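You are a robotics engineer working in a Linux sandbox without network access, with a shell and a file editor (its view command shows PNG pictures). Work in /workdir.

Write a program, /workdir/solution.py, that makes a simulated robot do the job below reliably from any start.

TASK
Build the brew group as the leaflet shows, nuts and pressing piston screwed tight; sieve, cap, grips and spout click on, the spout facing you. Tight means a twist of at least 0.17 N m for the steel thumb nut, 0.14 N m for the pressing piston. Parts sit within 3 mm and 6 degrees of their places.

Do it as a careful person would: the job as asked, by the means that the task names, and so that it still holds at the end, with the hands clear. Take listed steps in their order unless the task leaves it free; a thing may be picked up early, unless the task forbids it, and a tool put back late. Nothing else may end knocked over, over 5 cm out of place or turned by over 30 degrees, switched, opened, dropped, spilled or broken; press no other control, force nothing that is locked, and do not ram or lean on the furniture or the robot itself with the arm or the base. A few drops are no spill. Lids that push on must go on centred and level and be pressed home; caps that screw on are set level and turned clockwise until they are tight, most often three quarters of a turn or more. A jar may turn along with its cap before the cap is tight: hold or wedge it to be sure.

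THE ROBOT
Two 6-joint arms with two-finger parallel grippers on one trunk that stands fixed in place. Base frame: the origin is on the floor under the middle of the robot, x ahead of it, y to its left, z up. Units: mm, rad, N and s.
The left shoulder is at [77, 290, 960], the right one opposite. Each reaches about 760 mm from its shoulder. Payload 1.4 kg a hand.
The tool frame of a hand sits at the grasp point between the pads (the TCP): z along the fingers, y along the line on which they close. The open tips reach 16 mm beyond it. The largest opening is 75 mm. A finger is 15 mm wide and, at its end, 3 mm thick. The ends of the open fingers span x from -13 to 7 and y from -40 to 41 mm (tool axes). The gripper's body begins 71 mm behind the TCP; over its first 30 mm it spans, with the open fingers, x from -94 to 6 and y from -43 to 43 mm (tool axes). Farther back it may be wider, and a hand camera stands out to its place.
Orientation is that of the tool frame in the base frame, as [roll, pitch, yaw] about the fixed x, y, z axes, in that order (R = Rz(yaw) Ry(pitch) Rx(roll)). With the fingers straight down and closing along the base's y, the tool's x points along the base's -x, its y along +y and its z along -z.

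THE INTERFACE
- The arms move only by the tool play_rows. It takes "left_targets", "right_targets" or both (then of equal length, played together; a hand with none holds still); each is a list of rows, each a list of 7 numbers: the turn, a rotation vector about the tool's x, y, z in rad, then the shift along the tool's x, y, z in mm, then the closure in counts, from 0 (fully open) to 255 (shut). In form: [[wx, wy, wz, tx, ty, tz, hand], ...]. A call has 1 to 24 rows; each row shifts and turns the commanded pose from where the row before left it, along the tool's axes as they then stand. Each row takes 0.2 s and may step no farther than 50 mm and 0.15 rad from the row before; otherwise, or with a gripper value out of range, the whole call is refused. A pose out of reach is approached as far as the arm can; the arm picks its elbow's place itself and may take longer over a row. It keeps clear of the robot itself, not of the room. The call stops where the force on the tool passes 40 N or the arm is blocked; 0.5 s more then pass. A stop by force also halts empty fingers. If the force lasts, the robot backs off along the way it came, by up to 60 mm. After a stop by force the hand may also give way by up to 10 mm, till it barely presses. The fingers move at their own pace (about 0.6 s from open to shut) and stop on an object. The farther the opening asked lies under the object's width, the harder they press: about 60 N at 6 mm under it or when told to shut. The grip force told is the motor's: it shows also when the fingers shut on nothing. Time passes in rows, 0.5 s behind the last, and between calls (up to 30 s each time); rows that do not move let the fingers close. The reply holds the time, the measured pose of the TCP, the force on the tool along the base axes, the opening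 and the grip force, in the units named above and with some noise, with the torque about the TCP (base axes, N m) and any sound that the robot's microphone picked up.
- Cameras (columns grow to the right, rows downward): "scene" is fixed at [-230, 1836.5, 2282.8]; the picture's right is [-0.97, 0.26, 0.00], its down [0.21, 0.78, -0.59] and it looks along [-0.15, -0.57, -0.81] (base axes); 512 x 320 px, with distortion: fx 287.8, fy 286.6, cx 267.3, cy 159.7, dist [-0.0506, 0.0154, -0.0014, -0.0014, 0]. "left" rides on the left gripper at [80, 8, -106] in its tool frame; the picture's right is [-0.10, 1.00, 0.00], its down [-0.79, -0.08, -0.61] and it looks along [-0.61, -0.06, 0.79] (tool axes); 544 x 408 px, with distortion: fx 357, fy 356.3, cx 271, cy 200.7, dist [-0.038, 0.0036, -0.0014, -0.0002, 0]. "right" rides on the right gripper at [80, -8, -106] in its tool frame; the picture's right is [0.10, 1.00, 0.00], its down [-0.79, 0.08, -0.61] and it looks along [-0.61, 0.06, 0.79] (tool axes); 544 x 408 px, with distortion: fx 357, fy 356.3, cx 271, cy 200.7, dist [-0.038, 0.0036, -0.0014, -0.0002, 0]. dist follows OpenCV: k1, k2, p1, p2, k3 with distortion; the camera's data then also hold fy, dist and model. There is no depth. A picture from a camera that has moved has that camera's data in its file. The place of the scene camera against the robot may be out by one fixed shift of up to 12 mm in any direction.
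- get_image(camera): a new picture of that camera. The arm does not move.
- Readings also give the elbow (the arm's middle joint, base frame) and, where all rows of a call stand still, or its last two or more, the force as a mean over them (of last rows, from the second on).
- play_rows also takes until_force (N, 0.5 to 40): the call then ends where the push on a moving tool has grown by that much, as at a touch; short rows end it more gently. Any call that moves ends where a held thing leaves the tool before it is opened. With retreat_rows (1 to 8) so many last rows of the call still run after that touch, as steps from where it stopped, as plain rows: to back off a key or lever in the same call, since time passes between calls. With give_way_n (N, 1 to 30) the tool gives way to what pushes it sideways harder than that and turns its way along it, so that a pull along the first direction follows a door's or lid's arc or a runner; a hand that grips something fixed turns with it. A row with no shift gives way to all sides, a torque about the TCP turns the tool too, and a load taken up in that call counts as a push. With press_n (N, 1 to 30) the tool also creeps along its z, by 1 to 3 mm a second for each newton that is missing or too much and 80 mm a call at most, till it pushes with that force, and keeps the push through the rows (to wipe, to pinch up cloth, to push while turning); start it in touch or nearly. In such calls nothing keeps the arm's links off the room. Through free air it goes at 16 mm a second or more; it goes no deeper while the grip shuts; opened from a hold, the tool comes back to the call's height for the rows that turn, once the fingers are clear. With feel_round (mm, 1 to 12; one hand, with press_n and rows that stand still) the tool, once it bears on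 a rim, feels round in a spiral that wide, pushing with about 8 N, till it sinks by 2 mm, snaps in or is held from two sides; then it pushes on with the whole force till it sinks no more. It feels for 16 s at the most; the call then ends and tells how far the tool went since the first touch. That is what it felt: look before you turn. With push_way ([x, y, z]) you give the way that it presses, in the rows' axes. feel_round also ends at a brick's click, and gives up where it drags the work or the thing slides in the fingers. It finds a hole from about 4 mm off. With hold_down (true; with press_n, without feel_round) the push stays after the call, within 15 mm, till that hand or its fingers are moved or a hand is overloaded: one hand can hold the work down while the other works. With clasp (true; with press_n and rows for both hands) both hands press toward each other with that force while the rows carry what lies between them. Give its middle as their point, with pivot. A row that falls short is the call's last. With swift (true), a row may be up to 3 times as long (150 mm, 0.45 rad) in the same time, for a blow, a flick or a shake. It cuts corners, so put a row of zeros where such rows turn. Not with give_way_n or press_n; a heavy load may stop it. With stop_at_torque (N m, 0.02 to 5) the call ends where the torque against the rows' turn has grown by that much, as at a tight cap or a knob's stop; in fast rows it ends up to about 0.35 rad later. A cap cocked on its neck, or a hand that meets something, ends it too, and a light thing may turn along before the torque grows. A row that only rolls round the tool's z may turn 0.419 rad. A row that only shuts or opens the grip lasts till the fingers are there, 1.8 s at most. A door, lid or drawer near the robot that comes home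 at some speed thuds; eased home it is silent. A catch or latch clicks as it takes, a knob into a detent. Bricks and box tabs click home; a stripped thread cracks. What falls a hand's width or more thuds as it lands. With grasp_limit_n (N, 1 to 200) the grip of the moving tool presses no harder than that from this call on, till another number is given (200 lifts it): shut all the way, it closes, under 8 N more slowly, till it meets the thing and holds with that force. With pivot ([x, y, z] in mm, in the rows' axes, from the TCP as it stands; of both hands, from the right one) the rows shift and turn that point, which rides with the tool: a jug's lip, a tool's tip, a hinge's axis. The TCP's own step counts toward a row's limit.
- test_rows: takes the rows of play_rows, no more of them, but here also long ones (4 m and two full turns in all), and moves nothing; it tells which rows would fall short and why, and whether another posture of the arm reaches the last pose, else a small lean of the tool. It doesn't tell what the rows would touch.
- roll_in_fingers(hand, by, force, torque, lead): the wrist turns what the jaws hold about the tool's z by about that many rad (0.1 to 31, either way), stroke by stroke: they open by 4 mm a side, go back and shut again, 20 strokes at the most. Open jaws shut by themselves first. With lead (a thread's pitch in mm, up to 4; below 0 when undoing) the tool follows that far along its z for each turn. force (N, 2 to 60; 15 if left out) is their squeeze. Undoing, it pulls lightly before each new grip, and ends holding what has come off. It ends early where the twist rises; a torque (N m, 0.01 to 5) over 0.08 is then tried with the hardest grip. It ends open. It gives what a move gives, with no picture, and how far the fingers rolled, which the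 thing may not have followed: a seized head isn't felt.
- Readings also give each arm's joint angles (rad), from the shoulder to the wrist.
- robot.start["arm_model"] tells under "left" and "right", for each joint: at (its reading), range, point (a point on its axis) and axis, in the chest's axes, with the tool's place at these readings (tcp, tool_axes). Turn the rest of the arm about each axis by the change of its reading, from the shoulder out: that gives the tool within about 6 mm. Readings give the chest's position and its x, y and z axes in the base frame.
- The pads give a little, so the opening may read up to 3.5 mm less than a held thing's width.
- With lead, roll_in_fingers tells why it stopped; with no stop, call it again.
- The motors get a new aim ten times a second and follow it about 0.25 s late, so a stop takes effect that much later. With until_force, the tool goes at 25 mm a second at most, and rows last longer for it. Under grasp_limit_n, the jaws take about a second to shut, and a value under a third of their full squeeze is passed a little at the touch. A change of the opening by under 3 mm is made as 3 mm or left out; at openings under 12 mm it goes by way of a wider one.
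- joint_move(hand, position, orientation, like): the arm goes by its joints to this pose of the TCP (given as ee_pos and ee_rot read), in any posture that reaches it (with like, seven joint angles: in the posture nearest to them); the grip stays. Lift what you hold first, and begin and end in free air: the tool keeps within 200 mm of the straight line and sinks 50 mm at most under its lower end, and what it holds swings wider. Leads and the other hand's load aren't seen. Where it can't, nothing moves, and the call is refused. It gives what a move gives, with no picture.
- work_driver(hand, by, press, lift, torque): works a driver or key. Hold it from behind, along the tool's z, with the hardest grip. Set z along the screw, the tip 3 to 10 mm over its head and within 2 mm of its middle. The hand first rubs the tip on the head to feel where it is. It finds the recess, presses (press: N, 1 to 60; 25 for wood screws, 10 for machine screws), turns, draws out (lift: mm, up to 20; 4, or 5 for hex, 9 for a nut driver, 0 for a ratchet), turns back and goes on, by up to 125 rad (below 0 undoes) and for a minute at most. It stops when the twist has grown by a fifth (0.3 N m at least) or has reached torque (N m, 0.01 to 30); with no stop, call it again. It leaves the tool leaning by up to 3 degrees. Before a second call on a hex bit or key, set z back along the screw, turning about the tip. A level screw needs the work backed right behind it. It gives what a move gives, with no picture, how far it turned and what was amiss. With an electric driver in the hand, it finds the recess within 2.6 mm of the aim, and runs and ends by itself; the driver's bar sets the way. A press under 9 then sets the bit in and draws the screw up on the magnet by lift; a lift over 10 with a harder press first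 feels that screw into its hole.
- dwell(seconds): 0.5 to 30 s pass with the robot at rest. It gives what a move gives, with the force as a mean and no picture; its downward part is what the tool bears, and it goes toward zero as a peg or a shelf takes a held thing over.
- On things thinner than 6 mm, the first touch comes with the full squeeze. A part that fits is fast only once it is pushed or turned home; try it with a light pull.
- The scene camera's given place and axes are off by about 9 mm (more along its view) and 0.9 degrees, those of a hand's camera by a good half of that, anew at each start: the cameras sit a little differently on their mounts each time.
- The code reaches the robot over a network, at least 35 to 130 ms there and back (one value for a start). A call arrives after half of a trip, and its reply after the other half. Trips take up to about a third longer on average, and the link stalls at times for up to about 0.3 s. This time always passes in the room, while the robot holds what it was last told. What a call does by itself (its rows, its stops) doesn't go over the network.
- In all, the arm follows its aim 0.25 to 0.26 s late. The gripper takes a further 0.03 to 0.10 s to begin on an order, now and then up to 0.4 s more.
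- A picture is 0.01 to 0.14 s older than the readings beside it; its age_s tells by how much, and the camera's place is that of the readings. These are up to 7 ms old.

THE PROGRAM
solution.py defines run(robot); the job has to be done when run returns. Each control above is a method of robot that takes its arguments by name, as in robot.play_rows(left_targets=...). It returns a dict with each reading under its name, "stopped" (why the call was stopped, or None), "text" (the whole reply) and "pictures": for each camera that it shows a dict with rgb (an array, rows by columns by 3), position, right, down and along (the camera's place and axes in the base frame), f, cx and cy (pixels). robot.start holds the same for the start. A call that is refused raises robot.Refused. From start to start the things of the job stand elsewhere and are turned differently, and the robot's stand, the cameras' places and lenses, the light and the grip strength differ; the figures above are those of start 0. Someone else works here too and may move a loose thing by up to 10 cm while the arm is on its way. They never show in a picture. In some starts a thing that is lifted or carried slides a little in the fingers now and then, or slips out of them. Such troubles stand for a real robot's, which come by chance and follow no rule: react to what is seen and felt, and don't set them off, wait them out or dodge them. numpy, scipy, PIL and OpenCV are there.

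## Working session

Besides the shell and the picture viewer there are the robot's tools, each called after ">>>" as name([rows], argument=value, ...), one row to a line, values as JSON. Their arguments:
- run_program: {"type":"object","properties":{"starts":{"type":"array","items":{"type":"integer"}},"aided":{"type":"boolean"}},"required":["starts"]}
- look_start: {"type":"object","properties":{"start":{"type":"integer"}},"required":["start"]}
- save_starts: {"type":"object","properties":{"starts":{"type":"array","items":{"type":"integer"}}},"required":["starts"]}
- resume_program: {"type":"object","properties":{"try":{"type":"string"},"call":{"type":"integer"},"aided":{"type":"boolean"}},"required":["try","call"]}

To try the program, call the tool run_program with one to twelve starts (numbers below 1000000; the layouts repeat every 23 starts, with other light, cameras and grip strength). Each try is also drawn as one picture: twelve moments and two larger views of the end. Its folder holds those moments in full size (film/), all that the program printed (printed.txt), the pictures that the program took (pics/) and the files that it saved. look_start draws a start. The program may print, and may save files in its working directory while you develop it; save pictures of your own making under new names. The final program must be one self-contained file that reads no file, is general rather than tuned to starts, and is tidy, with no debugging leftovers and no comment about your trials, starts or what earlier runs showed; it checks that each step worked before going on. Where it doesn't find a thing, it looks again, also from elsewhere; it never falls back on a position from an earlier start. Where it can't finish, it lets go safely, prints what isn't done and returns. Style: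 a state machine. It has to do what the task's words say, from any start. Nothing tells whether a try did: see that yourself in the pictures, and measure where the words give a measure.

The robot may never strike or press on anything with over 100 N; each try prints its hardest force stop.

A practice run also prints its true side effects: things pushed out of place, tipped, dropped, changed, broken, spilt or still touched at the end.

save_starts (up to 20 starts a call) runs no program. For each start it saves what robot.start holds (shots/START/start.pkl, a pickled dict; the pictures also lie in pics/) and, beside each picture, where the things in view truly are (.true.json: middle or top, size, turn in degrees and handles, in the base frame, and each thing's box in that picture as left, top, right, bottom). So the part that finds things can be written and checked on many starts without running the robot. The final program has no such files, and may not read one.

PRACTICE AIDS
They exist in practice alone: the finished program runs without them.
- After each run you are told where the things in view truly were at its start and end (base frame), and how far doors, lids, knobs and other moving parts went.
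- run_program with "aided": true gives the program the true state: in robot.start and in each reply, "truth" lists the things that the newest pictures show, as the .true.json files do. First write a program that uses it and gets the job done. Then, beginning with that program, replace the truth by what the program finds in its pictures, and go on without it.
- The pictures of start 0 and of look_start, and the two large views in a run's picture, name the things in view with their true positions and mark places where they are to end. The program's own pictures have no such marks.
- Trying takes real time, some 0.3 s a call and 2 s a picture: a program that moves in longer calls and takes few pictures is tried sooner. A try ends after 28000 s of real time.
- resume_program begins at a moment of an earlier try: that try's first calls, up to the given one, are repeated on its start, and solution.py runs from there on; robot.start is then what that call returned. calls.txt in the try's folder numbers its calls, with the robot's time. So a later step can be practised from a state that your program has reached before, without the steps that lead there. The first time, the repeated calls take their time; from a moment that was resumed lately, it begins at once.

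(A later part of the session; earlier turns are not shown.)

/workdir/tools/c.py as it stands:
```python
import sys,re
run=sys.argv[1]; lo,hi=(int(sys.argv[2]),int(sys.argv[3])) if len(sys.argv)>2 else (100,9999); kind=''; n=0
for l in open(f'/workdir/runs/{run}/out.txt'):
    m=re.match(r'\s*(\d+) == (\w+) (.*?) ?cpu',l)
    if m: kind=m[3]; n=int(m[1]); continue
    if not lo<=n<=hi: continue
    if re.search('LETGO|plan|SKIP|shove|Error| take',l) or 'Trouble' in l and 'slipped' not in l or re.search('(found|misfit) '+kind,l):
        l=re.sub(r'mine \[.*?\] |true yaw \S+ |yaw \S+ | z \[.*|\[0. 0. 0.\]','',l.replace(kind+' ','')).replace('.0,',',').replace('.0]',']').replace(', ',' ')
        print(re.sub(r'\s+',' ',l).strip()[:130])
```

```bash
cd /workdir; cat src/d_vision.py; sed -n 1,110p src/h_eyes.py; cat tools/dev.py; cat tools/ed.py
```

```text
# ---------------------------------------------------------------- fitting solids to pictures

class Link:
    """One pose in a chain of poses. With a spread (six sigmas along its own axes, or a covariance) a fit may move it."""

    def __init__(self, T, spread=None):
        self.T, self.prior, self.information = T.copy(), T.copy(), None
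        if spread is not None:
            spread = np.asarray(spread, float)
            self.information = np.diag(spread ** -2) if spread.ndim == 1 else inv(spread)
        self.covariance = None


def sigmas(length, degrees):
    return np.r_[np.broadcast_to(length, 3), np.broadcast_to(degrees, 3) * DEG]


def chained(links):
    T = np.eye(4)
    for link in links:
        T = T @ link.T
    return T


def doubled(normals):
    return np.c_[normals[:, 0] ** 2 - normals[:, 1] ** 2, 2 * normals[:, 0] * normals[:, 1]]


class Picture:
    """A camera's picture with its lens."""

    def __init__(self, data):
        self.rgb = np.ascontiguousarray(data["rgb"])
        self.height, self.width = self.rgb.shape[:2]
        self.f = np.array([data["f"], data.get("fy", data["f"])])
        self.centre = np.array([data["cx"], data["cy"]])
        self.dist = np.array(data.get("dist", np.zeros(5)), float)
        self.smooth = cv2.GaussianBlur(self.rgb.astype(np.float32), (0, 0), 0.6)
        self.fields = {}

    def project(self, points):
        k1, k2, p1, p2, _ = self.dist
        x, y = np.moveaxis((points[..., :2] / points[..., 2:].clip(5)).clip(-1.6, 1.6), -1, 0)
        r = x * x + y * y
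        gain = 1 + r * (k1 + r * k2)
        return np.stack([x * gain + 2 * p1 * x * y + p2 * (r + 2 * x * x),
                         y * gain + 2 * p2 * x * y + p1 * (r + 2 * y * y)], -1) * self.f + self.centre

    def rays(self, pixels):
        rays = np.c_[(np.reshape(pixels, (-1, 2)) - self.centre) / self.f, np.ones(np.size(pixels) // 2)]
        for _ in range(3):
            rays[:, :2] += (np.reshape(pixels, (-1, 2)) - self.project(100 * rays)) / self.f
        return rays

    def inside(self, pixels, margin=3):
        return ((pixels > margin) & (pixels < [self.width - 1 - margin, self.height - 1 - margin])).all(-1)

    def sample(self, pixels, image=None):
        grid = np.asarray(pixels, np.float32).reshape(len(pixels), -1, 2)
        image = self.smooth if image is None else image
        values = cv2.remap(image, grid, None, cv2.INTER_LINEAR, borderMode=cv2.BORDER_REPLICATE)
        return values.reshape(np.shape(pixels)[:-1] + image.shape[2:])

    def field(self, blur):
        """Edge strength as a vector at twice the edge's angle, so that crossing edges cancel."""
        if not self.fields:
            gx, gy = cv2.Sobel(self.smooth, -1, 1, 0) / 8, cv2.Sobel(self.smooth, -1, 0, 1) / 8
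            mean = np.full((1, 3), 1 / 3)
            xx, yy, xy, level = [cv2.transform(a, mean) for a in (gx * gx, gy * gy, gx * gy, self.smooth)]
            peak = cv2.dilate(xx + yy, np.ones((3, 3))) + (1.5 + 0.025 * level) ** 2
            self.fields[0] = np.dstack([xx - yy, 2 * xy]) / peak[..., None]
        if blur not in self.fields:
            self.fields[blur] = cv2.GaussianBlur(self.fields[0], (0, 0), blur)
        return self.fields[blur]

    def nearest_edges(self, pixels, normals, reach):
        """For each pixel, how far along its normal the likeliest edge lies, and how clear that edge is (0 to 1)."""
        steps = np.arange(-reach - 1.5, reach + 1.6, 0.5)
        line = pixels[:, None] + steps[:, None] * normals[:, None]
        aside = (normals[:, ::-1] * [1, -1])[:, None]
        left, middle, right = [self.sample(line + s * aside) for s in (-1, 0, 1)]
        profile = (left + middle + right) / 3
        across = ((profile[:, 2:] - profile[:, :-2]) ** 2).mean(2)
        lengthwise = ((left - right)[:, 1:-1] ** 2).mean(2) / 4
        slope = np.sqrt(across)
        noise = (1.2 + 0.02 * profile[:, 1:-1].mean(2)) ** 2
        clear = (across / (across + 5 * lengthwise + noise))[:, 1:-1]
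        before, here, after = slope[:, :-2], slope[:, 1:-1], slope[:, 2:]
        steps = steps[2:-2]
        worth = ((here >= before) & (here > after)) * clear * np.sqrt(here) * np.exp(-(steps / reach) ** 2)
        best = (np.arange(len(pixels)), worth.argmax(1))
        fine = 0.25 * (before - after)[best] / ((before - 2 * here + after)[best] - 1e-6)
        return steps[best[1]] + fine.clip(-0.5, 0.5), clear[best] * (worth[best] > 0)


class Shown:
    """A solid at the end of a chain of links. With no weight it only hides others."""

    def __init__(self, solid, links, weight=1.0):
        self.solid, self.links, self.weight = solid, links, weight


class View:
    """A picture, the chain of links to its camera, and what it shows."""

    def __init__(self, picture, camera, shown=()):
        self.picture, self.camera, self.shown = picture, camera, list(shown)

    def hidden(self, points, but=None):
        """Which points (base frame) lie behind one of the shown solids."""
        eye, hidden = chained(self.camera)[:3, 3], np.zeros(len(points), bool)
        for other in self.shown:
            if other is not but:
                back = inv(chained(other.links))
                hidden |= other.solid.hides(apply(back, points), apply(back, eye))
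        return hidden

    def in_front_of(self, item):
        """The other solids that may hide some of an item, as mere screens."""
        line = np.linspace(apply(chained(item.links), item.solid.middle), chained(self.camera)[:3, 3], 30)
        return [Shown(other.solid, [Link(chained(other.links))], 0) for other in self.shown if other is not item
                and other.solid.distance(apply(inv(chained(other.links)), line)).min() < item.solid.radius + 10]

    def edges(self, item, most=500):
        """The edge points of an item that this view sees, in the item's frame."""
        T = chained(item.links)
        to_camera = inv(chained(self.camera)) @ T
        edges = item.solid.edges(inv(to_camera)[:3, 3])
        ahead = apply(to_camera, edges[0])
        keep = np.flatnonzero((ahead[:, 2] > 20) & self.picture.inside(self.picture.project(ahead)))
        keep = keep[~self.hidden(apply(T, edges[0][keep] + 0.3 * edges[2][keep]), item)]
        if len(keep) > most:
            keep = keep[np.linspace(0, len(keep) - 1, most).astype(int)]
        return [column[keep] for column in edges]

    def traced(self, item, edges):
        """Where edge points fall: in the camera's frame, as pixels, and their outward normals in the picture."""
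        to_camera = inv(chained(self.camera)) @ chained(item.links)
        points = apply(to_camera, edges[0])
        pixels = self.picture.project(points)
        along, out = [self.picture.project(points + 0.05 * way @ to_camera[:3, :3].T) - pixels for way in edges[1:3]]
        normals = unit(along[:, ::-1] * [1, -1])
        return points, pixels, normals * np.where((normals * out).sum(1) < 0, -1, 1)[:, None]

    def best_shift(self, pixels, normals, reach, step=1):
        """The shift of a set of edge pixels that lays it best on the picture's edges, and its score."""
        span = np.arange(-(reach // step), reach // step + 1) * step
        shifts = np.stack(np.meshgrid(span, span), -1).reshape(-1, 2)
        field = self.picture.sample(shifts[:, None] + pixels, self.picture.field(0.8 * step))
        scores = field.reshape(len(shifts), -1) @ doubled(normals).ravel() / len(pixels)
        return shifts[scores.argmax()], float(scores.max())

    def support(self, item, outline_only=True):
        """The share of an item's edge points that lie on an edge of the picture, and how many are in view."""
        edges = self.edges(item)
        if outline_only:
            edges = [column[edges[3]] for column in edges]
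        if len(edges[0]) < 5:
            return 0.0, 0
        _, pixels, normals = self.traced(item, edges)
        miss, clear = self.picture.nearest_edges(pixels, normals, 2)
        return float(np.mean(clear * np.exp(-(miss / 1.2) ** 2))), len(miss)


def chain_columns(links, points, pulls):
    """For each movable link of a chain, how its twist moves the points along their pulls."""
    T = np.eye(4)
    for link in links:
        T = T @ link.T
        if link.information is not None:
            yield link, np.c_[pulls @ T[:3, :3], np.cross(points - T[:3, 3], pulls) @ T[:3, :3]]


def fit(views, reaches=(5, 3, 2, 1.5), most=400):
    """Moves the movable links until the edges of the shown solids lie on those of the pictures."""
    pairs = [(view, item) for view in views for item in view.shown if item.weight]
    links = {id(link): link for view, item in pairs for link in view.camera + item.links
             if link.information is not None}
    slots = {key: slice(6 * k, 6 * k + 6) for k, key in enumerate(links)}
    size, edges = 6 * len(links), {}
    for round_, reach in enumerate(reaches):
        rows, misses, weights = [np.zeros((0, size))], [[]], [[]]
        for k, (view, item) in enumerate(pairs):
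            if round_ % 2 == 0:
                edges[k] = view.edges(item, most)
            if len(edges[k][0]) < 5:
                continue
            points, pixels, normals = view.traced(item, edges[k])
            miss, clear = view.picture.nearest_edges(pixels, normals, reach)
            flat = normals * view.picture.f / points[:, 2:]
            camera = chained(view.camera)
            pulls = np.c_[flat, -(flat * points[:, :2]).sum(1) / points[:, 2]] @ camera[:3, :3].T
            J = np.zeros((len(miss), size))
            for sign, chain in ((1, item.links), (-1, view.camera)):
                for link, columns in chain_columns(chain, apply(camera, points), pulls):
                    J[:, slots[id(link)]] += sign * columns
            rows.append(J)
            misses.append(miss)
            weights.append(item.weight * clear ** 2 * np.where(edges[k][3], 1.0, 0.6))
        J, miss, weight = np.concatenate(rows), np.concatenate(misses), np.concatenate(weights)
        prior, pull = np.zeros((size, size)), np.zeros(size)
        for key, link in links.items():
            prior[slots[key], slots[key]] = link.information
            pull[slots[key]] = link.information @ offset(link.T, link.prior)
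        step = np.zeros(size)
        for scale in (0.6, 0.4, 0.3):
            weighted = J.T * (weight / (1 + ((miss - J @ step) / (scale * reach)) ** 2))
            normal = weighted @ J + prior
            step = np.linalg.solve(normal, weighted @ miss + pull)
        for key, link in links.items():
            link.T = nudge(link.T, step[slots[key]])
    covariance = inv(normal)
    for key, link in links.items():
        link.covariance = covariance[slots[key], slots[key]]


# ---------------------------------------------------------------- pictures from the hands, and calibration

MODEL_NOISE = np.diag(sigmas(0.6, 0.15) ** 2)
COLOURS = {  # weights of the terms in colour_terms
    "table": (18.2, -70.8, 44.8, -2.8, 208.7, 70.9, -8.9, -100.2, -35.8, -0.8),
    "wood": (-0.8, 77.6, -77.9, -13.6, -206.0, -29.4, -6.7, -53.7, 13.2, 5.3),
    "light": (5.6, 50.7, 65.5, 8.6, -115.4, -121.6, -32.8, -1.2, -27.9, -3.9),
    "dark": (-0.5, 19.8, -6.3, 7.0, -129.4, -131.5, -22.9, -24.9, 19.2, 1.0),
    "green": (-12.2, -104.6, -133.4, 9.6, 116.2, 147.5, 9.5, -10.4, 25.4, -0.9),
    "orange": (15.3, -50.5, -12.8, -17.8, -10.9, -59.7, 51.6, 44.8, 21.6, 2.4),
    "brown": (-24.7, 135.5, 48.4, 7.4, -23.2, 21.3, -32.2, 3.4, -17.4, 1.2),
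    "brass": (11.6, -42.2, -17.4, -6.5, -42.9, 106.2, 21.5, 105.0, -14.2, -2.7),
    "blue": (-3.6, -15.2, 51.5, 6.1, 36.1, -150.5, 6.5, 39.0, 35.7, -0.3),
    "red": (-8.9, -0.4, 37.8, 2.0, 166.7, 146.8, 14.3, -2.0, -19.8, -1.3),
}


def colour_features(picture):
    """Red and blue against green, and brightness, all on a log scale."""
    return cv2.transform(np.log(picture.smooth + 8), np.array([[1, -1, 0], [0, -1, 1], [0.3, 0.5, 0.2]]))


def colour_terms(picture, tint):
    u, v, light = cv2.split(colour_features(picture) - np.float32([*tint, 0]))
    d = 6 - light
    u, v = u / d, v / d
    return np.stack([np.ones_like(u), u, v, d, u * u, u * v, u * d, v * v, v * d, d * d])


def table_tint(pictures):
    """The colour of the table as one camera renders it: the greenest dense cluster of hues."""
    colours = np.concatenate([colour_features(picture)[::6, ::6].reshape(-1, 3) for picture in pictures])
    hues = colours[colours[:, 2] > 4.6, :2]
    tint = np.median(hues[hues[:, 0] <= np.percentile(hues[:, 0], 25)], 0)
    for _ in range(3):
        tint = np.median(hues[(abs(hues - tint) < [0.025, 0.07]).all(1)], 0)
    return tint


class Shot:
    """A picture with the state of the arm that took it."""

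    def __init__(self, picture, arm):
        self.picture, self.arm, self.bent, self.width = picture, arm, arm.bent, arm.width
        self.locate()

    def locate(self):
        """Takes up the arm's latest calibration."""
        self.tool = self.arm.true_pose(self.bent)
        self.camera = self.tool @ self.arm.mount

    def view(self, shown, tool=None):
        tool = tool or Link(self.tool)
        fingers = [Shown(solid, [tool, Link(T)], 0) for solid, T in self.arm.shapes(self.width)[:3]]
        return View(self.picture, [tool, Link(self.arm.mount)], [*shown, *fingers])

    def screens(self, things, point, radius):
        """Those of the things that may hide some of a ball from the camera."""
        line = np.linspace(point, self.camera[:3, 3], 30)
        return [thing.shown(0) for thing in things
                if np.linalg.norm(line - thing.middle, axis=1).min() < thing.solid.radius + radius]

    def free(self):
        """One where the hand does not cover the picture, else zero."""
        free = np.ones((self.picture.height, self.picture.width), np.uint8)
        for solid, T in self.arm.shapes(self.width)[:3]:
            for piece in solid.pieces:
                if isinstance(piece, Hull):
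                    pixels = self.picture.project(apply(inv(self.arm.mount) @ T, piece.corners))
                    cv2.fillConvexPoly(free, cv2.convexHull(pixels.round().astype(np.int32)), 0)
        return cv2.erode(free, np.ones((7, 7)), borderValue=0)

    def palette(self):
        odds = np.tensordot(np.float32(list(COLOURS.values())), colour_terms(self.picture, self.arm.tint), 1)
        odds = np.exp((odds - odds.max(0)).clip(-20))
        return dict(zip(COLOURS, (odds * (255 / odds.sum(0))).astype(np.uint8) * self.free))

    def colours(self, *names):
        """For each pixel, how likely it has one of these colours."""
        return sum(self.palette[name] for name in names) / np.float32(255)

    def colours_at(self, pixels, names):
        return sum(self.picture.sample(pixels, self.palette[name]) / 255 for name in names)

    def pixels(self, points):
        return self.picture.project(apply(inv(self.camera).astype(np.float32), np.float32(points)))

    def floor_points(self, step):
        """Where the rays of a coarse grid of pixels meet the level of the table."""
        pixels = np.stack(np.meshgrid(*[np.arange(step / 2 - 0.5, size, step) for size in self.free.shape[::-1]]), -1)
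        rays, eye = self.picture.rays(pixels) @ self.camera[:3, :3].T, self.camera[:3, 3]
        return (eye + rays * (TABLE - eye[2]) / rays[:, 2:].clip(None, -0.01)).reshape(*pixels.shape[:2], 3)

    def covered_by(self, thing):
        dots, pixels = np.zeros_like(self.free), self.pixels(thing.cloud)
        columns, rows = pixels[self.picture.inside(pixels)].round().astype(int).T
        dots[rows, columns] = 1
        return cv2.dilate(dots, None, iterations=1 + int(750 / np.linalg.norm(self.camera[:3, 3] - thing.middle))) > 0

    def at(self, points, image):
        """What an image of this shot holds at points of the room; its rim stands for all that is out of view."""
        return self.picture.sample(self.pixels(points), image)


class ColourPicture:
    """A picture in which the only edges are those from some colours, inside, to others, outside."""

    def __init__(self, shot, inside, outside):
"""dev helpers: loads src/*.py into one namespace"""
import os
os.environ.setdefault('OMP_NUM_THREADS','1'); os.environ.setdefault('OPENBLAS_NUM_THREADS','1')
import glob,pickle,json,time,sys
for _f in sorted(glob.glob('/workdir/src/*.py')): exec(compile(open(_f).read(),_f,'exec'))
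np.set_printoptions(suppress=True,linewidth=170,precision=2)
def camT(d): return pose(d['position'],Rotation.from_matrix(np.c_[d['right'],d['down'],d['along']]).as_matrix())
def toolT(s,h): return pose(s[h+'_ee_pos'],Rotation.from_euler('xyz',s[h+'_ee_rot']).as_matrix())
def overlay(view,sc=2,crop=None,items=None,gamma=0.7,pad=25,size=None,text=None):
    im=(255*(view.picture.rgb[...,::-1]/255.)**gamma).astype(np.uint8); P=[]
    for it in (items if items is not None else [i for i in view.shown if i.weight]):
        e=view.edges(it,3000)
        if len(e[0]): P.append((view.traced(it,e)[1],e[3]))
    x0,y0,x1,y1=0,0,544,408
    if crop is not None:
        c=view.picture.project(apply(inv(chained(view.camera))@chained(crop.links),crop.solid.extremes)).clip(0,[544,408])
        m=(c.min(0)+c.max(0))/2; r=int(max(np.ptp(c,axis=0))/2+pad); x0,y0=int(m[0]-r),int(m[1]-r); x1,y1=x0+2*r,y0+2*r
        im=cv2.copyMakeBorder(im,400,400,400,400,0)[y0+400:y1+400,x0+400:x1+400]
        if size: sc=size/(2*r)
    im=cv2.resize(im,(round((x1-x0)*sc),round((y1-y0)*sc)),interpolation=cv2.INTER_CUBIC)
    for px,rim in P:
        for p,r in zip(((px-[x0,y0]+0.5)*sc).astype(int),rim):
            if 0<=p[0]<im.shape[1] and 0<=p[1]<im.shape[0]: im[p[1]:p[1]+1+(sc>2.5),p[0]:p[0]+1+(sc>2.5)]=(0,255,0) if r else (255,0,255)
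    im=im[::-1,::-1].copy()
    if text: cv2.putText(im,text,(3,13),0,0.45,(0,0,0),3); cv2.putText(im,text,(3,13),0,0.45,(0,255,255),1)
    return im
def sheet(ims,cols,name='/workdir/pics/a.png'):
    ims=list(ims)
    while len(ims)%cols: ims.append(ims[0]*0)
    cv2.imwrite(name,np.vstack([np.hstack(ims[i:i+cols]) for i in range(0,len(ims),cols)]))
def load(run):
    _,pics,start=pickle.load(open(f'/workdir/runs/{run}/log.pkl','rb')); truth={}
    for r in [start]+pics:
        for t in r['truth']: truth.setdefault(t['name'],{})[tuple(t['centre'])]=t
    return pics,start,{k:list(v.values()) for k,v in truth.items()}
def truthT(t): return shift(*t['centre'][:2],t['foot_top_z'][0])@turn(Z,t['yaw']*DEG)
def coarse(view,link,reach=48,rolls=(-6,-4,-2,0,2,4,6),step=3):
    """turn the camera link so that the edges match"""
    best=None; T0=link.T.copy(); E=[(it,view.edges(it,150)) for it in view.shown if it.weight]
    for r in rolls:
        link.T=T0@turn(Z,r*DEG)
        tr=[view.traced(it,e) for it,e in E if len(e[0])]
        if not tr: link.T=T0; return 0
        px=np.concatenate([t[1] for t in tr]); n=np.concatenate([t[2] for t in tr])
        s,sc=view.best_shift(px,n,reach,step)
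        if best is None or sc>best[0]:
            a,b=view.picture.rays([px.mean(0),px.mean(0)+s]); best=sc,link.T@pose(R=swing(b,a))
    link.T=best[1]; return best[0]
def fit_params(build,P,free,views,items,rounds=(3,2,2,1.5,1.5,1.5),psig=1.0):
    """joint fit of shape parameters and links; items: Shown objects that use build(P)"""
    for reach in rounds:
        S=build(P)
        for it in items: it.solid=S
        Sp=[build({**P,k:P[k]+0.01}) for k in free]
        links={id(l):l for v in views for it in v.shown if it.weight for l in v.camera+it.links if l.information is not None}
        slots={k:slice(6*i,6*i+6) for i,k in enumerate(links)}; n=6*len(links); N=n+len(free)
        H=np.zeros((N,N)); g=np.zeros(N); H[n:,n:]=np.eye(len(free))/psig**2*5; tot=[]
        for k,l in links.items(): H[slots[k],slots[k]]+=l.information; g[slots[k]]+=l.information@offset(l.T,l.prior)
        for v in views:
            for it in v.shown:
                if not it.weight: continue
                e=v.edges(it,2000)
                if len(e[0])<5: continue
                pts,px,nm=v.traced(it,e); miss,clear=v.picture.nearest_edges(px,nm,reach)
                flat=nm*v.picture.f/pts[:,2:]; C=chained(v.camera)
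                pulls=np.c_[flat,-(flat*pts[:,:2]).sum(1)/pts[:,2]]@C[:3,:3].T; J=np.zeros((len(miss),N))
                for sg,ch in ((1,it.links),(-1,v.camera)):
                    for l,c in chain_columns(ch,apply(C,pts),pulls): J[:,slots[id(l)]]+=sg*c
                w=it.weight*clear**2/(1+(miss/(0.4*reach))**2)
                if any(it is i for i in items):
                    T=chained(it.links); eye=apply(inv(T),C[:3,3])
                    for k,s in enumerate(Sp):
                        allp=np.concatenate([s.creases[:,0]]+[pc.outline(rows,eye)[0] for pc,rows in s.flanks])
                        d,i=cKDTree(allp).query(e[0]); dp=(allp[i]-e[0])*(d<0.05)[:,None]/0.01
                        J[:,n+k]=((dp@T[:3,:3].T)*pulls).sum(1)
                    tot.append((np.sum(w*miss**2),w.sum()))
                u=np.flatnonzero(abs(J).sum(0)); Ju=J[:,u]; H[np.ix_(u,u)]+=(Ju.T*w)@Ju; g[u]+=(Ju.T*w)@miss
        d=np.linalg.solve(H,g)
        for k,l in links.items(): l.T=nudge(l.T,d[slots[k]])
        for k,name in enumerate(free): P[name]+=d[n+k]
    sd=np.sqrt(np.diag(np.linalg.inv(H)))[n:]; tot=np.sum(tot,0)
    print('rms %.2f'%np.sqrt(tot[0]/tot[1]),', '.join(f'{k}={P[k]:.2f}'+('?' if s>0.2 else '') for k,s in zip(free,sd)))
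    S=build(P)
    for it in items: it.solid=S
    return P
KIND={'brew group base':'base','coffee sieve':'sieve','brew cylinder':'cylinder','long spring':'spring','steel thumb nut':'thumb nut','valve plunger':'plunger','valve cap':'cap','coffee spout':'spout','release grip':'grip','brew group parts board':'parts board','brew group fittings board':'fittings board'}
def load_survey(run):
    L=pickle.load(open(f'/workdir/runs/{run}/S.pkl','rb')); st=pickle.load(open('/workdir/shots/0/start.pkl','rb'))
    arms={h:Arm(h,st) for h in HANDS}; shots=[]; truth={}
    for r in L:
        d=dict(r['pic']); d['rgb']=cv2.imdecode(d['rgb'],1); s=Shot(Picture(d),arms[r['hand']]); s.bent,s.width,s.tag=r['bent'],r['width'],r['tag']; shots.append(s)
        for t in r['truth'] or []: truth[KIND.get(t['name'],t['name']),tuple(np.round(np.array(t['centre'])/4))]=t
    return list(arms.values()),shots,[(k[0],t) for k,t in truth.items()]
def calibrated(st):
    arms,shots,truth=load_survey(f'014_start{st}' if st<10 else f'015_start{st}'); A,B=pickle.load(open(f'/workdir/fitm/S{st}.pkl','rb'))
    for a,(e,m,t) in zip(arms,A): a.calibrate(e); a.mount,a.tint=m,t
    for s in shots: s.locate()
    return arms,[s for s in shots if s.tag=='s'],truth,[Thing(k,T) for k,T in zip(('parts board','fittings board','base'),B)]
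def truth_thing(k,t):
    return Thing(k,standing(*t['centre'],t['yaw']*DEG)@turn(X,np.pi/2*(k=='locking pin'))@pose(-SOLIDS[k].middle))
def why(space,tool,width):
    """which things are close to the hand"""
    a=space.arm; q=a.rough_joints(tool); c,r=a.balls(q); o={}
    for (s,p),n in zip(a.shapes(width),('f+','f-','palm','cam')):
        o[n+':floor']=space.height(apply(tool@p,s.extremes)); o[n+':holder']=space.gap(s,tool@p,space.bench.holders)
        for t in space.bench.things: o[n+':'+t.kind[:6]+str(id(t))[-3:-1]]=space.gap(s,tool@p,t.cloud)
    o['trunk']=min((p.distance(c[7:])-r[7:]).min()-5 for p in TRUNK); o['wrist']=(space.tree.query(c[5:12])[0]-r[5:12]).min()-5; o['leeway']=leeway(q)*100
    return {k:round(v) for k,v in o.items() if v<6}
def ck(run,n):
    import zlib,io
    Thing.__setstate__ = lambda s, d: s.__dict__.update({'misses': [], **d}, solid=SOLIDS[d['kind']])
    class U(pickle.Unpickler):
        def find_class(s,m,n): return globals()[n] if n in globals() and isinstance(globals()[n],type) else super().find_class(m,n)
    return U(io.BytesIO(zlib.decompress(open('/workdir/runs/%s/ck%04d.pkl'%(run,n),'rb').read()))).load()
def motion(run):
    f=open(f'/workdir/runs/{run}/motion.pkl','rb'); L=[]
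    while True:
        try: L.append(pickle.load(f))
        except EOFError: return L
def run_shots(run,arms,only=None):
    """all hand pictures of a from-scratch run as Shots (with .n = call number)"""
    calls=[int(l.split()[0]) for l in open(f'/workdir/runs/{run}/calls.txt') if 'get_image' in l]
    files=[f for f in sorted(glob.glob(f'/workdir/runs/{run}/pics/*_[lr]*.png'),key=lambda f:int(f.split('/')[-1].split('_')[0])) if '/000_' not in f]
    st=pickle.load(open('/workdir/shots/0/start.pkl','rb')); A={h:Arm(h,st) for h in HANDS}; L=motion(run); k=0; shots=[]
    for n,f in zip(calls[-len(files):],files):
        while k<len(L) and L[k][0]<n:
            _,h,q0,a0,aims,q1=L[k][:6]; a=A[h]; a.q=q0; s=SIDE[h]
            a.note({h+'_joint angles':[-s*q1[0],q1[1],0,q1[2],q1[3],s*q1[4]+np.pi/2,s*q1[5]],h+'_ee_pos':forward(h,q1)[:3,3],h+'_gripper_width':L[k][10] if len(L[k])>10 else 14},list(aims)); k+=1
        if only and n not in only: continue
        h=f.split('_')[-1][:-4]; d=json.load(open(f[:-3]+'json')); d['rgb']=cv2.imread(f)[...,::-1]
        s=Shot(Picture(d),A[h]); s.q,s.slack,s.aim=A[h].q,A[h].slack,A[h].aim; s.arm=arms[HANDS.index(h)]; s.n=n; s.locate(); shots.append(s)
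    return shots
def offline_worker(run):
    """a Worker whose survey() gives the recorded survey pictures of a run"""
    class R: start=pickle.load(open('/workdir/shots/0/start.pkl','rb'))
    w=Worker(R); shots=run_shots(run,w.arms)[:18]; w.survey=lambda: shots; w.body.rest=w.body.follow=lambda *a,**k: None
    return w,shots
def _arm_state(s,d):
    s.__dict__.update(d)
    if 'stretched' not in d: s.stretched=s.rough_joints(forward(s.hand,FULL_REACH))[2]
Arm.__setstate__=_arm_state
def sub(f,a,b,n=1):
    import glob
    f=glob.glob('/workdir/src/'+f+'*')[0]; s=open(f).read(); assert a in s,(f,a); open(f,'w').write(s.replace(a,b,n))
def cut(f,a,b,new):
    """replace from the start of a up to the start of b (None = end of file)"""
    import glob
    f=glob.glob('/workdir/src/'+f+'*')[0]; s=open(f).read(); i=s.index(a); j=s.index(b,i+1) if b else len(s); open(f,'w').write(s[:i]+new+s[j:])
```

```bash
cd /workdir; cp -r src /tmp/src_032; python3 tools/c.py 032_start97 900 1000 | cut -c1-220 | head -50; echo; python3 tools/c.py 032_start92 735 930 | cut -c1-200 | head -70; ls runs/032_start97/ck09* runs/032_start92/ck0[789]*
```

```text
901 LETGO present
913 misfit 0.61 [0.8 -0.5 10.8 -0 -1.4 -0.2] true [40 -0.3 103] tilt 2
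917 misfit 0.63 [1.2 -0.4 0.4 0.2 -1.8 -0] true [40 -0.3 103] tilt 2
917 plan seat 0.6 left pick0 put0 w13+20
920 take left 0.63 [-0.56 -0.62 0.16]
926 LETGO present
939 found 0.2 [467 260 745] lean 90 off [1.8 1 -1.4] tilt 90
942 found 0.23 [466 260 747] lean 90 off [1.3 0.6 0.6] tilt 90
945 found 0.26 [467 260 745] lean 90 off [1.7 1 -1.4] tilt 90
947 found 0.28 [467 260 747] lean 90 off [1.6 0.8 0.6] tilt 90
950 found 0.3 [467 260 745] lean 90 off [1.9 0.8 -1] tilt 90
988 found 0.33 [466 260 747] lean 90 off [1.5 1.2 0.6] tilt 90
988 found 0.33 [466 260 747] lean 90 off [1.5 1.2 0.6] tilt 90
988 SKIP
988 plan seat 0.6 left pick0 put0 w52+20
990 take left 0.83 [-0.4 0.6 -1.3]
995 LETGO present

737 LETGO insert
750 misfit 0.54 [-1.3 -0 -1.6 0.1 0.3 -0] true [40 -0.3 91] tilt 0
750 plan seat 0.7 left pick10 put10 w13+20
753 take left 0.51 [0.48 0.12 -0.07]
757 LETGO present
769 misfit 0.51 [-0.4 -2.7 11.2 0.2 0.8 -0.4] true [40 -0.3 91] tilt 0
773 misfit 0.43 [2.3 8.3 11.8 -2 -0 0.3] true [40 -0.3 91] tilt 0
781 misfit 0.4 [3.2 8.2 11.6 -0.6 -0.6 0.3] true [40 -0.3 91] tilt 0
785 misfit 0.33 [-3 8.2 19.2 4.1 3.5 -0.3] true [40 -0.3 91] tilt 0
790 misfit 0.41 [5 10.5 22.3 0.1 -4.3 -0.3] true [40 -0.3 91] tilt 0
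799 misfit 0.33 [4.7 10.5 21.9 0.2 -4.6 -0.2] true [40 -0.3 91] tilt 0
803 misfit 0.21 [3.7 10.6 21.9 -0.1 -0.2 -0.2] true [40 -0.3 91] tilt 0
807 misfit 0.31 [-5.6 8.4 21.7 -0.7 15.5 0.2] true [40 -0.3 91] tilt 0
820 misfit 0.4 [-0.1 3.5 23.3 -0.2 -0.4 0.1] true [40 -0.3 91] tilt 0
825 misfit 0.36 [-5.8 11.1 19 -1.2 11.6 0.3] true [40 -0.3 91] tilt 0
839 misfit 0.39 [-3.6 6.2 22.6 1.6 1.6 0.1] true [40 -0.3 91] tilt 0
844 misfit 0.35 [-8 19 17.2 1.2 8.1 0.3] true [40 -0.3 91] tilt 0
849 misfit 0.26 [4.2 7.1 29.8 -0.8 0.9 -0.5] true [40 -0.3 91] tilt 0
855 found 0.25 [389 109 781] lean 17 off [-18.2 -47.2 27.2] tilt 104
857 found 0.32 [410 155 750] lean 82 off [2.5 -1 -3.7] tilt 104
859 found 0.25 [409 155 753] lean 77 off [1.5 -0.9 -0.5] tilt 104
862 found 0.25 [408 156 749] lean 88 off [1 0.2 -5.4] tilt 104
864 found 0.26 [428 161 751] lean 74 off [21.3 5.1 -2.8] tilt 104
902 found 0.29 [408 159 750] lean 82 off [1.3 2.7 -3.7] tilt 104
906 found 0.21 [460 168 759] lean 54 off [53 12.3 5.3] tilt 104
909 found 0.21 [409 156 753] lean 76 off [2 0.5 -0.8] tilt 104
912 found 0.19 [424 157 771] lean 31 off [16.7 0.9 17.1] tilt 104
914 found 0.21 [394 20 760] lean 90 off [21 14.6 -71.3] tilt 0
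916 found 0.2 [410 152 754] lean 75 off [3 -4.3 0.5] tilt 104
916 SKIP
916 plan seat 0.8 left pick1 put0 w52+20
919 take left 0.78 [0.44 0.68 -0.8]
922 LETGO fetch
934 found 0.7 [501 227 758] lean 76 off [1.7 0.1 -1.8] tilt 103
937 found 0.69 [501 227 758] lean 76 off [1.6 -0.1 -1.9] tilt 103
937 plan bench 7.6 left pick18 put0 w52+20 [427. 340. 751.]
939 take left 0.74 [0 -1.2 0.1]
runs/032_start92/ck0708.pkl
runs/032_start92/ck0713.pkl
runs/032_start92/ck0721.pkl
runs/032_start92/ck0723.pkl
runs/032_start92/ck0725.pkl
runs/032_start92/ck0732.pkl
runs/032_start92/ck0737.pkl
runs/032_start92/ck0739.pkl
runs/032_start92/ck0746.pkl
runs/032_start92/ck0750.pkl
runs/032_start92/ck0757.pkl
runs/032_start92/ck0759.pkl
runs/032_start92/ck0765.pkl
runs/032_start92/ck0773.pkl
runs/032_start92/ck0779.pkl
runs/032_start92/ck0790.pkl
runs/032_start92/ck0797.pkl
runs/032_start92/ck0807.pkl
runs/032_start92/ck0816.pkl
runs/032_start92/ck0825.pkl
runs/032_start92/ck0835.pkl
runs/032_start92/ck0849.pkl
runs/032_start92/ck0864.pkl
runs/032_start92/ck0902.pkl
runs/032_start92/ck0916.pkl
runs/032_start92/ck0924.pkl
runs/032_start92/ck0930.pkl
runs/032_start92/ck0944.pkl
runs/032_start92/ck0948.pkl
runs/032_start92/ck0961.pkl
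runs/032_start92/ck0970.pkl
runs/032_start92/ck0997.pkl
runs/032_start97/ck0901.pkl
runs/032_start97/ck0903.pkl
runs/032_start97/ck0909.pkl
runs/032_start97/ck0917.pkl
runs/032_start97/ck0926.pkl
runs/032_start97/ck0928.pkl
runs/032_start97/ck0934.pkl
runs/032_start97/ck0950.pkl
runs/032_start97/ck0988.pkl
runs/032_start97/ck0995.pkl
runs/032_start97/ck0997.pkl
```

```bash
cd /workdir; cat fitm/checks.py; cat tools/c.py | head -30; grep -n "found sieve" runs/03[0-2]_*/out.txt | awk '{print}' | cut -c1-200 | head -70
```

```text
import glob,re,sys,collections,numpy as np
D=collections.defaultdict(list); H=collections.defaultdict(list); F=collections.defaultdict(list)
for f in sorted(glob.glob('runs/0[23]*/out.txt')):
    run=f.split('/')[1]
    if run<sys.argv[1]: continue
    for l in open(f):
        if m:=re.search(r'== \w+ ([a-z ]+) cpu',l): kind=m[1]
        if m:=re.search(r'(\d+) +misfit ([a-z ]+) (-?[\d.]+) \[([^\]]+)\]',l): D[m[2]].append((float(m[3]),[float(x) for x in m[4].split(',')],run[1:3]+'/'+run[9:]+':'+m[1]))
        if m:=re.search(r'(\d+) +scores \[([^\]]+)\]',l): H[kind].append(float(m[2].split(',')[-1]))
        if m:=re.search(r'take ([a-z ]+) (left|right) (-?[\d.]+)',l): F[m[1]].append(float(m[3]))
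for k,v in D.items():
    s=np.array([x[0] for x in v]); t=np.array([x[1] for x in v])
    print(k,len(v),'check',np.percentile(s,[0,10,50]).round(2),'hand',np.percentile(H[k],[0,10,50]).round(2),'take',np.percentile(F[k],[0,10,50]).round(2),'z',np.percentile(t[:,2],[0,5,50]).round(1),[(x[2],x[0],x[1][2]) for x in v if x[0]<.36 or x[1][2]<-1.6][:6])
import sys,re
run=sys.argv[1]; lo,hi=(int(sys.argv[2]),int(sys.argv[3])) if len(sys.argv)>2 else (100,9999); kind=''; n=0
for l in open(f'/workdir/runs/{run}/out.txt'):
    m=re.match(r'\s*(\d+) == (\w+) (.*?) ?cpu',l)
    if m: kind=m[3]; n=int(m[1]); continue
    if not lo<=n<=hi: continue
    if re.search('LETGO|plan|SKIP|shove|Error| take',l) or 'Trouble' in l and 'slipped' not in l or re.search('(found|misfit) '+kind,l):
        l=re.sub(r'mine \[.*?\] |true yaw \S+ |yaw \S+ | z \[.*|\[0. 0. 0.\]','',l.replace(kind+' ','')).replace('.0,',',').replace('.0]',']').replace(', ',' ')
        print(re.sub(r'\s+',' ',l).strip()[:130])
runs/030_start23/out.txt:8:  42   found sieve 0.86 [334.0, 442.0, 758.0] yaw -1 lean 0 off [1.4, 1.9, 0.4] true yaw -91.0 tilt 0
runs/030_start23/out.txt:26:  65   found sieve 0.81 [334.0, 442.0, 758.0] yaw -1 lean 0 off [1.4, 1.6, 0.4] true yaw -91.0 tilt 0
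runs/030_start26/out.txt:30:  42   found sieve 0.84 [388.0, 477.0, 758.0] yaw 0 lean 0 off [1.8, 1.5, 0.5] true yaw -90.0 tilt 0
runs/030_start26/out.txt:64:  68   found sieve 0.81 [389.0, 476.0, 758.0] yaw 0 lean 0 off [2.6, 1.3, 0.3] true yaw -90.0 tilt 0
runs/030_start28/out.txt:8:  42   found sieve 0.79 [338.0, 527.0, 758.0] yaw 0 lean 1 off [2.0, 1.8, 0.3] true yaw -90.0 tilt 0
runs/030_start28/out.txt:26:  68   found sieve 0.81 [338.0, 527.0, 758.0] yaw 0 lean 0 off [1.8, 1.7, 0.4] true yaw -90.0 tilt 0
runs/030_start29/out.txt:8:  42   found sieve 0.84 [350.0, 519.0, 758.0] yaw 6 lean 0 off [-1.0, 1.2, 0.5] true yaw -84.0 tilt 0
runs/030_start29/out.txt:26:  67   found sieve 0.77 [351.0, 519.0, 759.0] yaw 6 lean 0 off [-0.5, 1.4, 0.6] true yaw -84.0 tilt 0
runs/030_start31/out.txt:8:  42   found sieve 0.84 [387.0, 427.0, 758.0] yaw 0 lean 0 off [0.6, 2.0, 0.5] true yaw -90.0 tilt 0
runs/030_start31/out.txt:26:  67   found sieve 0.79 [387.0, 427.0, 758.0] yaw 0 lean 0 off [1.2, 2.1, 0.4] true yaw -90.0 tilt 0
runs/030_start37/out.txt:8:  42   found sieve 0.83 [386.0, 387.0, 759.0] yaw -1 lean 1 off [0.4, 1.5, 0.5] true yaw -91.0 tilt 0
runs/030_start37/out.txt:26:  67   found sieve 0.75 [386.0, 386.0, 759.0] yaw -1 lean 0 off [0.4, 1.1, 0.5] true yaw -91.0 tilt 0
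runs/030_start53/out.txt:8:  42   found sieve 0.82 [389.0, 477.0, 759.0] yaw 0 lean 0 off [3.4, 2.2, 0.6] true yaw -90.0 tilt 0
runs/030_start53/out.txt:26:  68   found sieve 0.85 [390.0, 477.0, 759.0] yaw 0 lean 0 off [3.7, 2.1, 0.5] true yaw -90.0 tilt 0
runs/030_start57/out.txt:8:  42   found sieve 0.84 [414.0, 467.0, 758.0] yaw 4 lean 0 off [3.6, 1.8, 0.5] true yaw -86.0 tilt 0
runs/030_start57/out.txt:26:  69   found sieve 0.81 [414.0, 467.0, 758.0] yaw 4 lean 0 off [4.1, 1.8, 0.5] true yaw -86.0 tilt 0
runs/031_start20/out.txt:8:  42   found sieve 0.85 [380.0, 480.0, 758.0] yaw 3 lean 0 no truth
runs/031_start20/out.txt:26:  67   found sieve 0.82 [380.0, 479.0, 758.0] yaw 3 lean 0 no truth
runs/031_start21/out.txt:8:  42   found sieve 0.83 [370.0, 323.0, 758.0] yaw 2 lean 0 no truth
runs/031_start21/out.txt:26:  66   found sieve 0.84 [370.0, 323.0, 758.0] yaw 2 lean 0 no truth
runs/031_start22/out.txt:8:  42   found sieve 0.86 [317.0, 492.0, 758.0] yaw 1 lean 0 no truth
runs/031_start22/out.txt:26:  67   found sieve 0.82 [318.0, 492.0, 758.0] yaw 1 lean 0 no truth
runs/031_start35/out.txt:30:  42   found sieve 0.84 [400.0, 341.0, 759.0] yaw -1 lean 0 no truth
runs/031_start35/out.txt:64:  68   found sieve 0.83 [400.0, 341.0, 759.0] yaw -1 lean 0 no truth
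runs/031_start65/out.txt:8:  42   found sieve 0.83 [428.0, 389.0, 759.0] yaw -2 lean 0 no truth
runs/031_start65/out.txt:26:  70   found sieve 0.83 [427.0, 388.0, 758.0] yaw -2 lean 0 no truth
runs/031_start69/out.txt:8:  42   found sieve 0.84 [334.0, 442.0, 758.0] yaw -1 lean 0 no truth
runs/031_start69/out.txt:26:  67   found sieve 0.85 [335.0, 442.0, 759.0] yaw -1 lean 0 no truth
runs/031_start72/out.txt:8:  42   found sieve 0.85 [388.0, 477.0, 758.0] yaw 0 lean 0 no truth
runs/031_start72/out.txt:26:  68   found sieve 0.82 [388.0, 477.0, 759.0] yaw 0 lean 0 no truth
runs/031_start76/out.txt:8:  42   found sieve 0.81 [389.0, 477.0, 759.0] yaw 0 lean 0 no truth
runs/031_start76/out.txt:26:  65   found sieve 0.84 [390.0, 477.0, 759.0] yaw 0 lean 0 no truth
runs/031_start80/out.txt:8:  42   found sieve 0.85 [414.0, 467.0, 758.0] yaw 4 lean 1 no truth
runs/031_start80/out.txt:27:  69   found sieve 0.79 [414.0, 467.0, 758.0] yaw 4 lean 0 no truth
runs/032_start105/out.txt:8:  42   found sieve 0.83 [384.0, 439.0, 759.0] yaw 1 lean 0 off [1.3, 3.2, 0.5] true yaw -89.0 tilt 0
runs/032_start105/out.txt:26:  69   found sieve 0.79 [385.0, 439.0, 758.0] yaw 1 lean 0 off [2.1, 2.9, 0.4] true yaw -89.0 tilt 0
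runs/032_start105/out.txt:125: 251   found sieve 0.83 [385.0, 439.0, 758.0] yaw 1 lean 0 off [1.5, 2.8, 0.2] true yaw -89.0 tilt 0
runs/032_start105/out.txt:232: 393   found sieve 0.48 [409.0, 233.0, 762.0] yaw 31 lean 40 off [1.3, 0.9, -0.9] true yaw -158.0 tilt 40
runs/032_start105/out.txt:233: 396   found sieve 0.53 [409.0, 233.0, 762.0] yaw 31 lean 40 off [1.0, 0.7, -0.9] true yaw -158.0 tilt 40
runs/032_start105/out.txt:240: 410   found sieve 0.45 [509.0, 175.0, 743.0] yaw 0 lean 0 off [1.2, 1.3, 0.5] true yaw 176.0 tilt 0
runs/032_start110/out.txt:8:  42   found sieve 0.82 [339.0, 427.0, 758.0] yaw 0 lean 0 off [3.0, 2.1, 0.5] true yaw -90.0 tilt 0
runs/032_start110/out.txt:26:  66   found sieve 0.81 [340.0, 427.0, 759.0] yaw 0 lean 0 off [4.1, 2.0, 0.6] true yaw -90.0 tilt 0
runs/032_start110/out.txt:109: 222   found sieve 0.84 [340.0, 427.0, 759.0] yaw 0 lean 1 off [3.8, 1.8, 0.7] true yaw -90.0 tilt 0
runs/032_start110/out.txt:488: 784   found sieve 0.82 [340.0, 427.0, 759.0] yaw 0 lean 0 off [4.0, 2.2, 0.8] true yaw -90.0 tilt 0
runs/032_start92/out.txt:8:  42   found sieve 0.81 [334.0, 442.0, 759.0] yaw -1 lean 0 off [0.5, 2.0, 0.5] true yaw -91.0 tilt 0
runs/032_start92/out.txt:26:  67   found sieve 0.79 [335.0, 442.0, 758.0] yaw -1 lean 0 off [1.5, 2.0, 0.5] true yaw -91.0 tilt 0
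runs/032_start92/out.txt:256: 402   found sieve 0.12 [354.0, 6.0, 769.0] yaw -142 lean 88 off [-38.4, -254.7, 17.7] true yaw 37.0 tilt 180
runs/032_start92/out.txt:257: 405   found sieve 0.21 [438.0, 2.0, 768.0] yaw 89 lean 90 off [46.4, -259.2, 16.5] true yaw 37.0 tilt 180
runs/032_start92/out.txt:258: 407   found sieve 0.21 [438.0, 2.0, 768.0] yaw 89 lean 90 off [46.4, -259.2, 16.5] true yaw 37.0 tilt 180
runs/032_start92/out.txt:259: 410   found sieve 0.49 [389.0, 250.0, 758.0] yaw -25 lean 177 off [-2.8, -10.6, 6.5] true yaw 37.0 tilt 180
runs/032_start92/out.txt:260: 412   found sieve 0.51 [394.0, 261.0, 751.0] yaw 5 lean 0 off [1.8, -0.0, 0.4] true yaw 37.0 tilt 180
runs/032_start92/out.txt:264: 418   found sieve 0.46 [394.0, 261.0, 752.0] yaw 173 lean 179 off [1.7, 0.4, 0.7] true yaw 37.0 tilt 180
runs/032_start92/out.txt:274: 435   found sieve 0.37 [380.0, 347.0, 751.0] yaw -180 lean 180 off [1.6, 1.3, 0.5] true yaw 64.0 tilt 180
runs/032_start92/out.txt:275: 438   found sieve 0.39 [379.0, 348.0, 751.0] yaw 175 lean 180 off [1.4, 0.6, 0.4] true yaw 63.0 tilt 180
runs/032_start92/out.txt:276: 440   found sieve 0.36 [379.0, 348.0, 751.0] yaw 175 lean 180 off [1.3, 0.8, 0.4] true yaw 63.0 tilt 180
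runs/032_start92/out.txt:289: 457   found sieve 0.36 [378.0, 345.0, 751.0] yaw 175 lean 180 off [0.8, 1.3, 0.4] true yaw 64.0 tilt 180
runs/032_start92/out.txt:292: 460   found sieve 0.32 [378.0, 345.0, 751.0] yaw 175 lean 180 off [7.8, -2.7, 0.4] true yaw 53.0 tilt 180
runs/032_start92/out.txt:294: 462   found sieve 0.24 [379.0, 346.0, 751.0] yaw 5 lean 0 off [9.1, -2.0, 0.4] true yaw 53.0 tilt 180
runs/032_start92/out.txt:296: 464   found sieve 0.27 [371.0, 350.0, 751.0] yaw -135 lean 180 off [1.5, 1.5, -0.1] true yaw 53.0 tilt 180
runs/032_start92/out.txt:299: 467   found sieve 0.37 [372.0, 350.0, 751.0] yaw 36 lean 179 off [1.6, 1.7, 0.1] true yaw 53.0 tilt 180
runs/032_start92/out.txt:326: 505   found sieve 0.57 [372.0, 349.0, 751.0] yaw -5 lean 0 off [1.8, 1.3, 0.4] true yaw 53.0 tilt 180
runs/032_start92/out.txt:340: 509   found sieve 0.41 [372.0, 350.0, 751.0] yaw -5 lean 0 off [2.0, 2.5, 0.4] true yaw 53.0 tilt 180
runs/032_start92/out.txt:342: 511   found sieve 0.46 [372.0, 350.0, 751.0] yaw -5 lean 0 off [1.8, 2.1, 0.5] true yaw 53.0 tilt 180
runs/032_start92/out.txt:352: 520   found sieve 0.4 [372.0, 351.0, 751.0] yaw -5 lean 0 off [2.0, 2.5, 0.4] true yaw 53.0 tilt 180
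runs/032_start92/out.txt:354: 522   found sieve 0.44 [372.0, 350.0, 751.0] yaw -5 lean 0 off [1.9, 2.2, 0.5] true yaw 53.0 tilt 180
runs/032_start92/out.txt:364: 531   found sieve 0.4 [372.0, 351.0, 751.0] yaw -5 lean 0 off [1.9, 2.6, 0.4] true yaw 53.0 tilt 180
runs/032_start92/out.txt:366: 533   found sieve 0.44 [372.0, 350.0, 751.0] yaw -5 lean 0 off [1.8, 2.3, 0.4] true yaw 53.0 tilt 180
runs/032_start92/out.txt:396: 556   found sieve 0.13 [319.0, 520.0, 750.0] yaw -172 lean 29 off [6.6, 2.2, -9.1] true yaw -53.0 tilt 90
runs/032_start92/out.txt:399: 559   found sieve 0.3 [314.0, 518.0, 761.0] yaw -55 lean 91 off [1.9, 0.4, 1.6] true yaw -53.0 tilt 90
runs/032_start92/out.txt:401: 561   found sieve 0.3 [314.0, 519.0, 761.0] yaw 127 lean 90 off [1.9, 1.3, 1.7] true yaw -53.0 tilt 90
```

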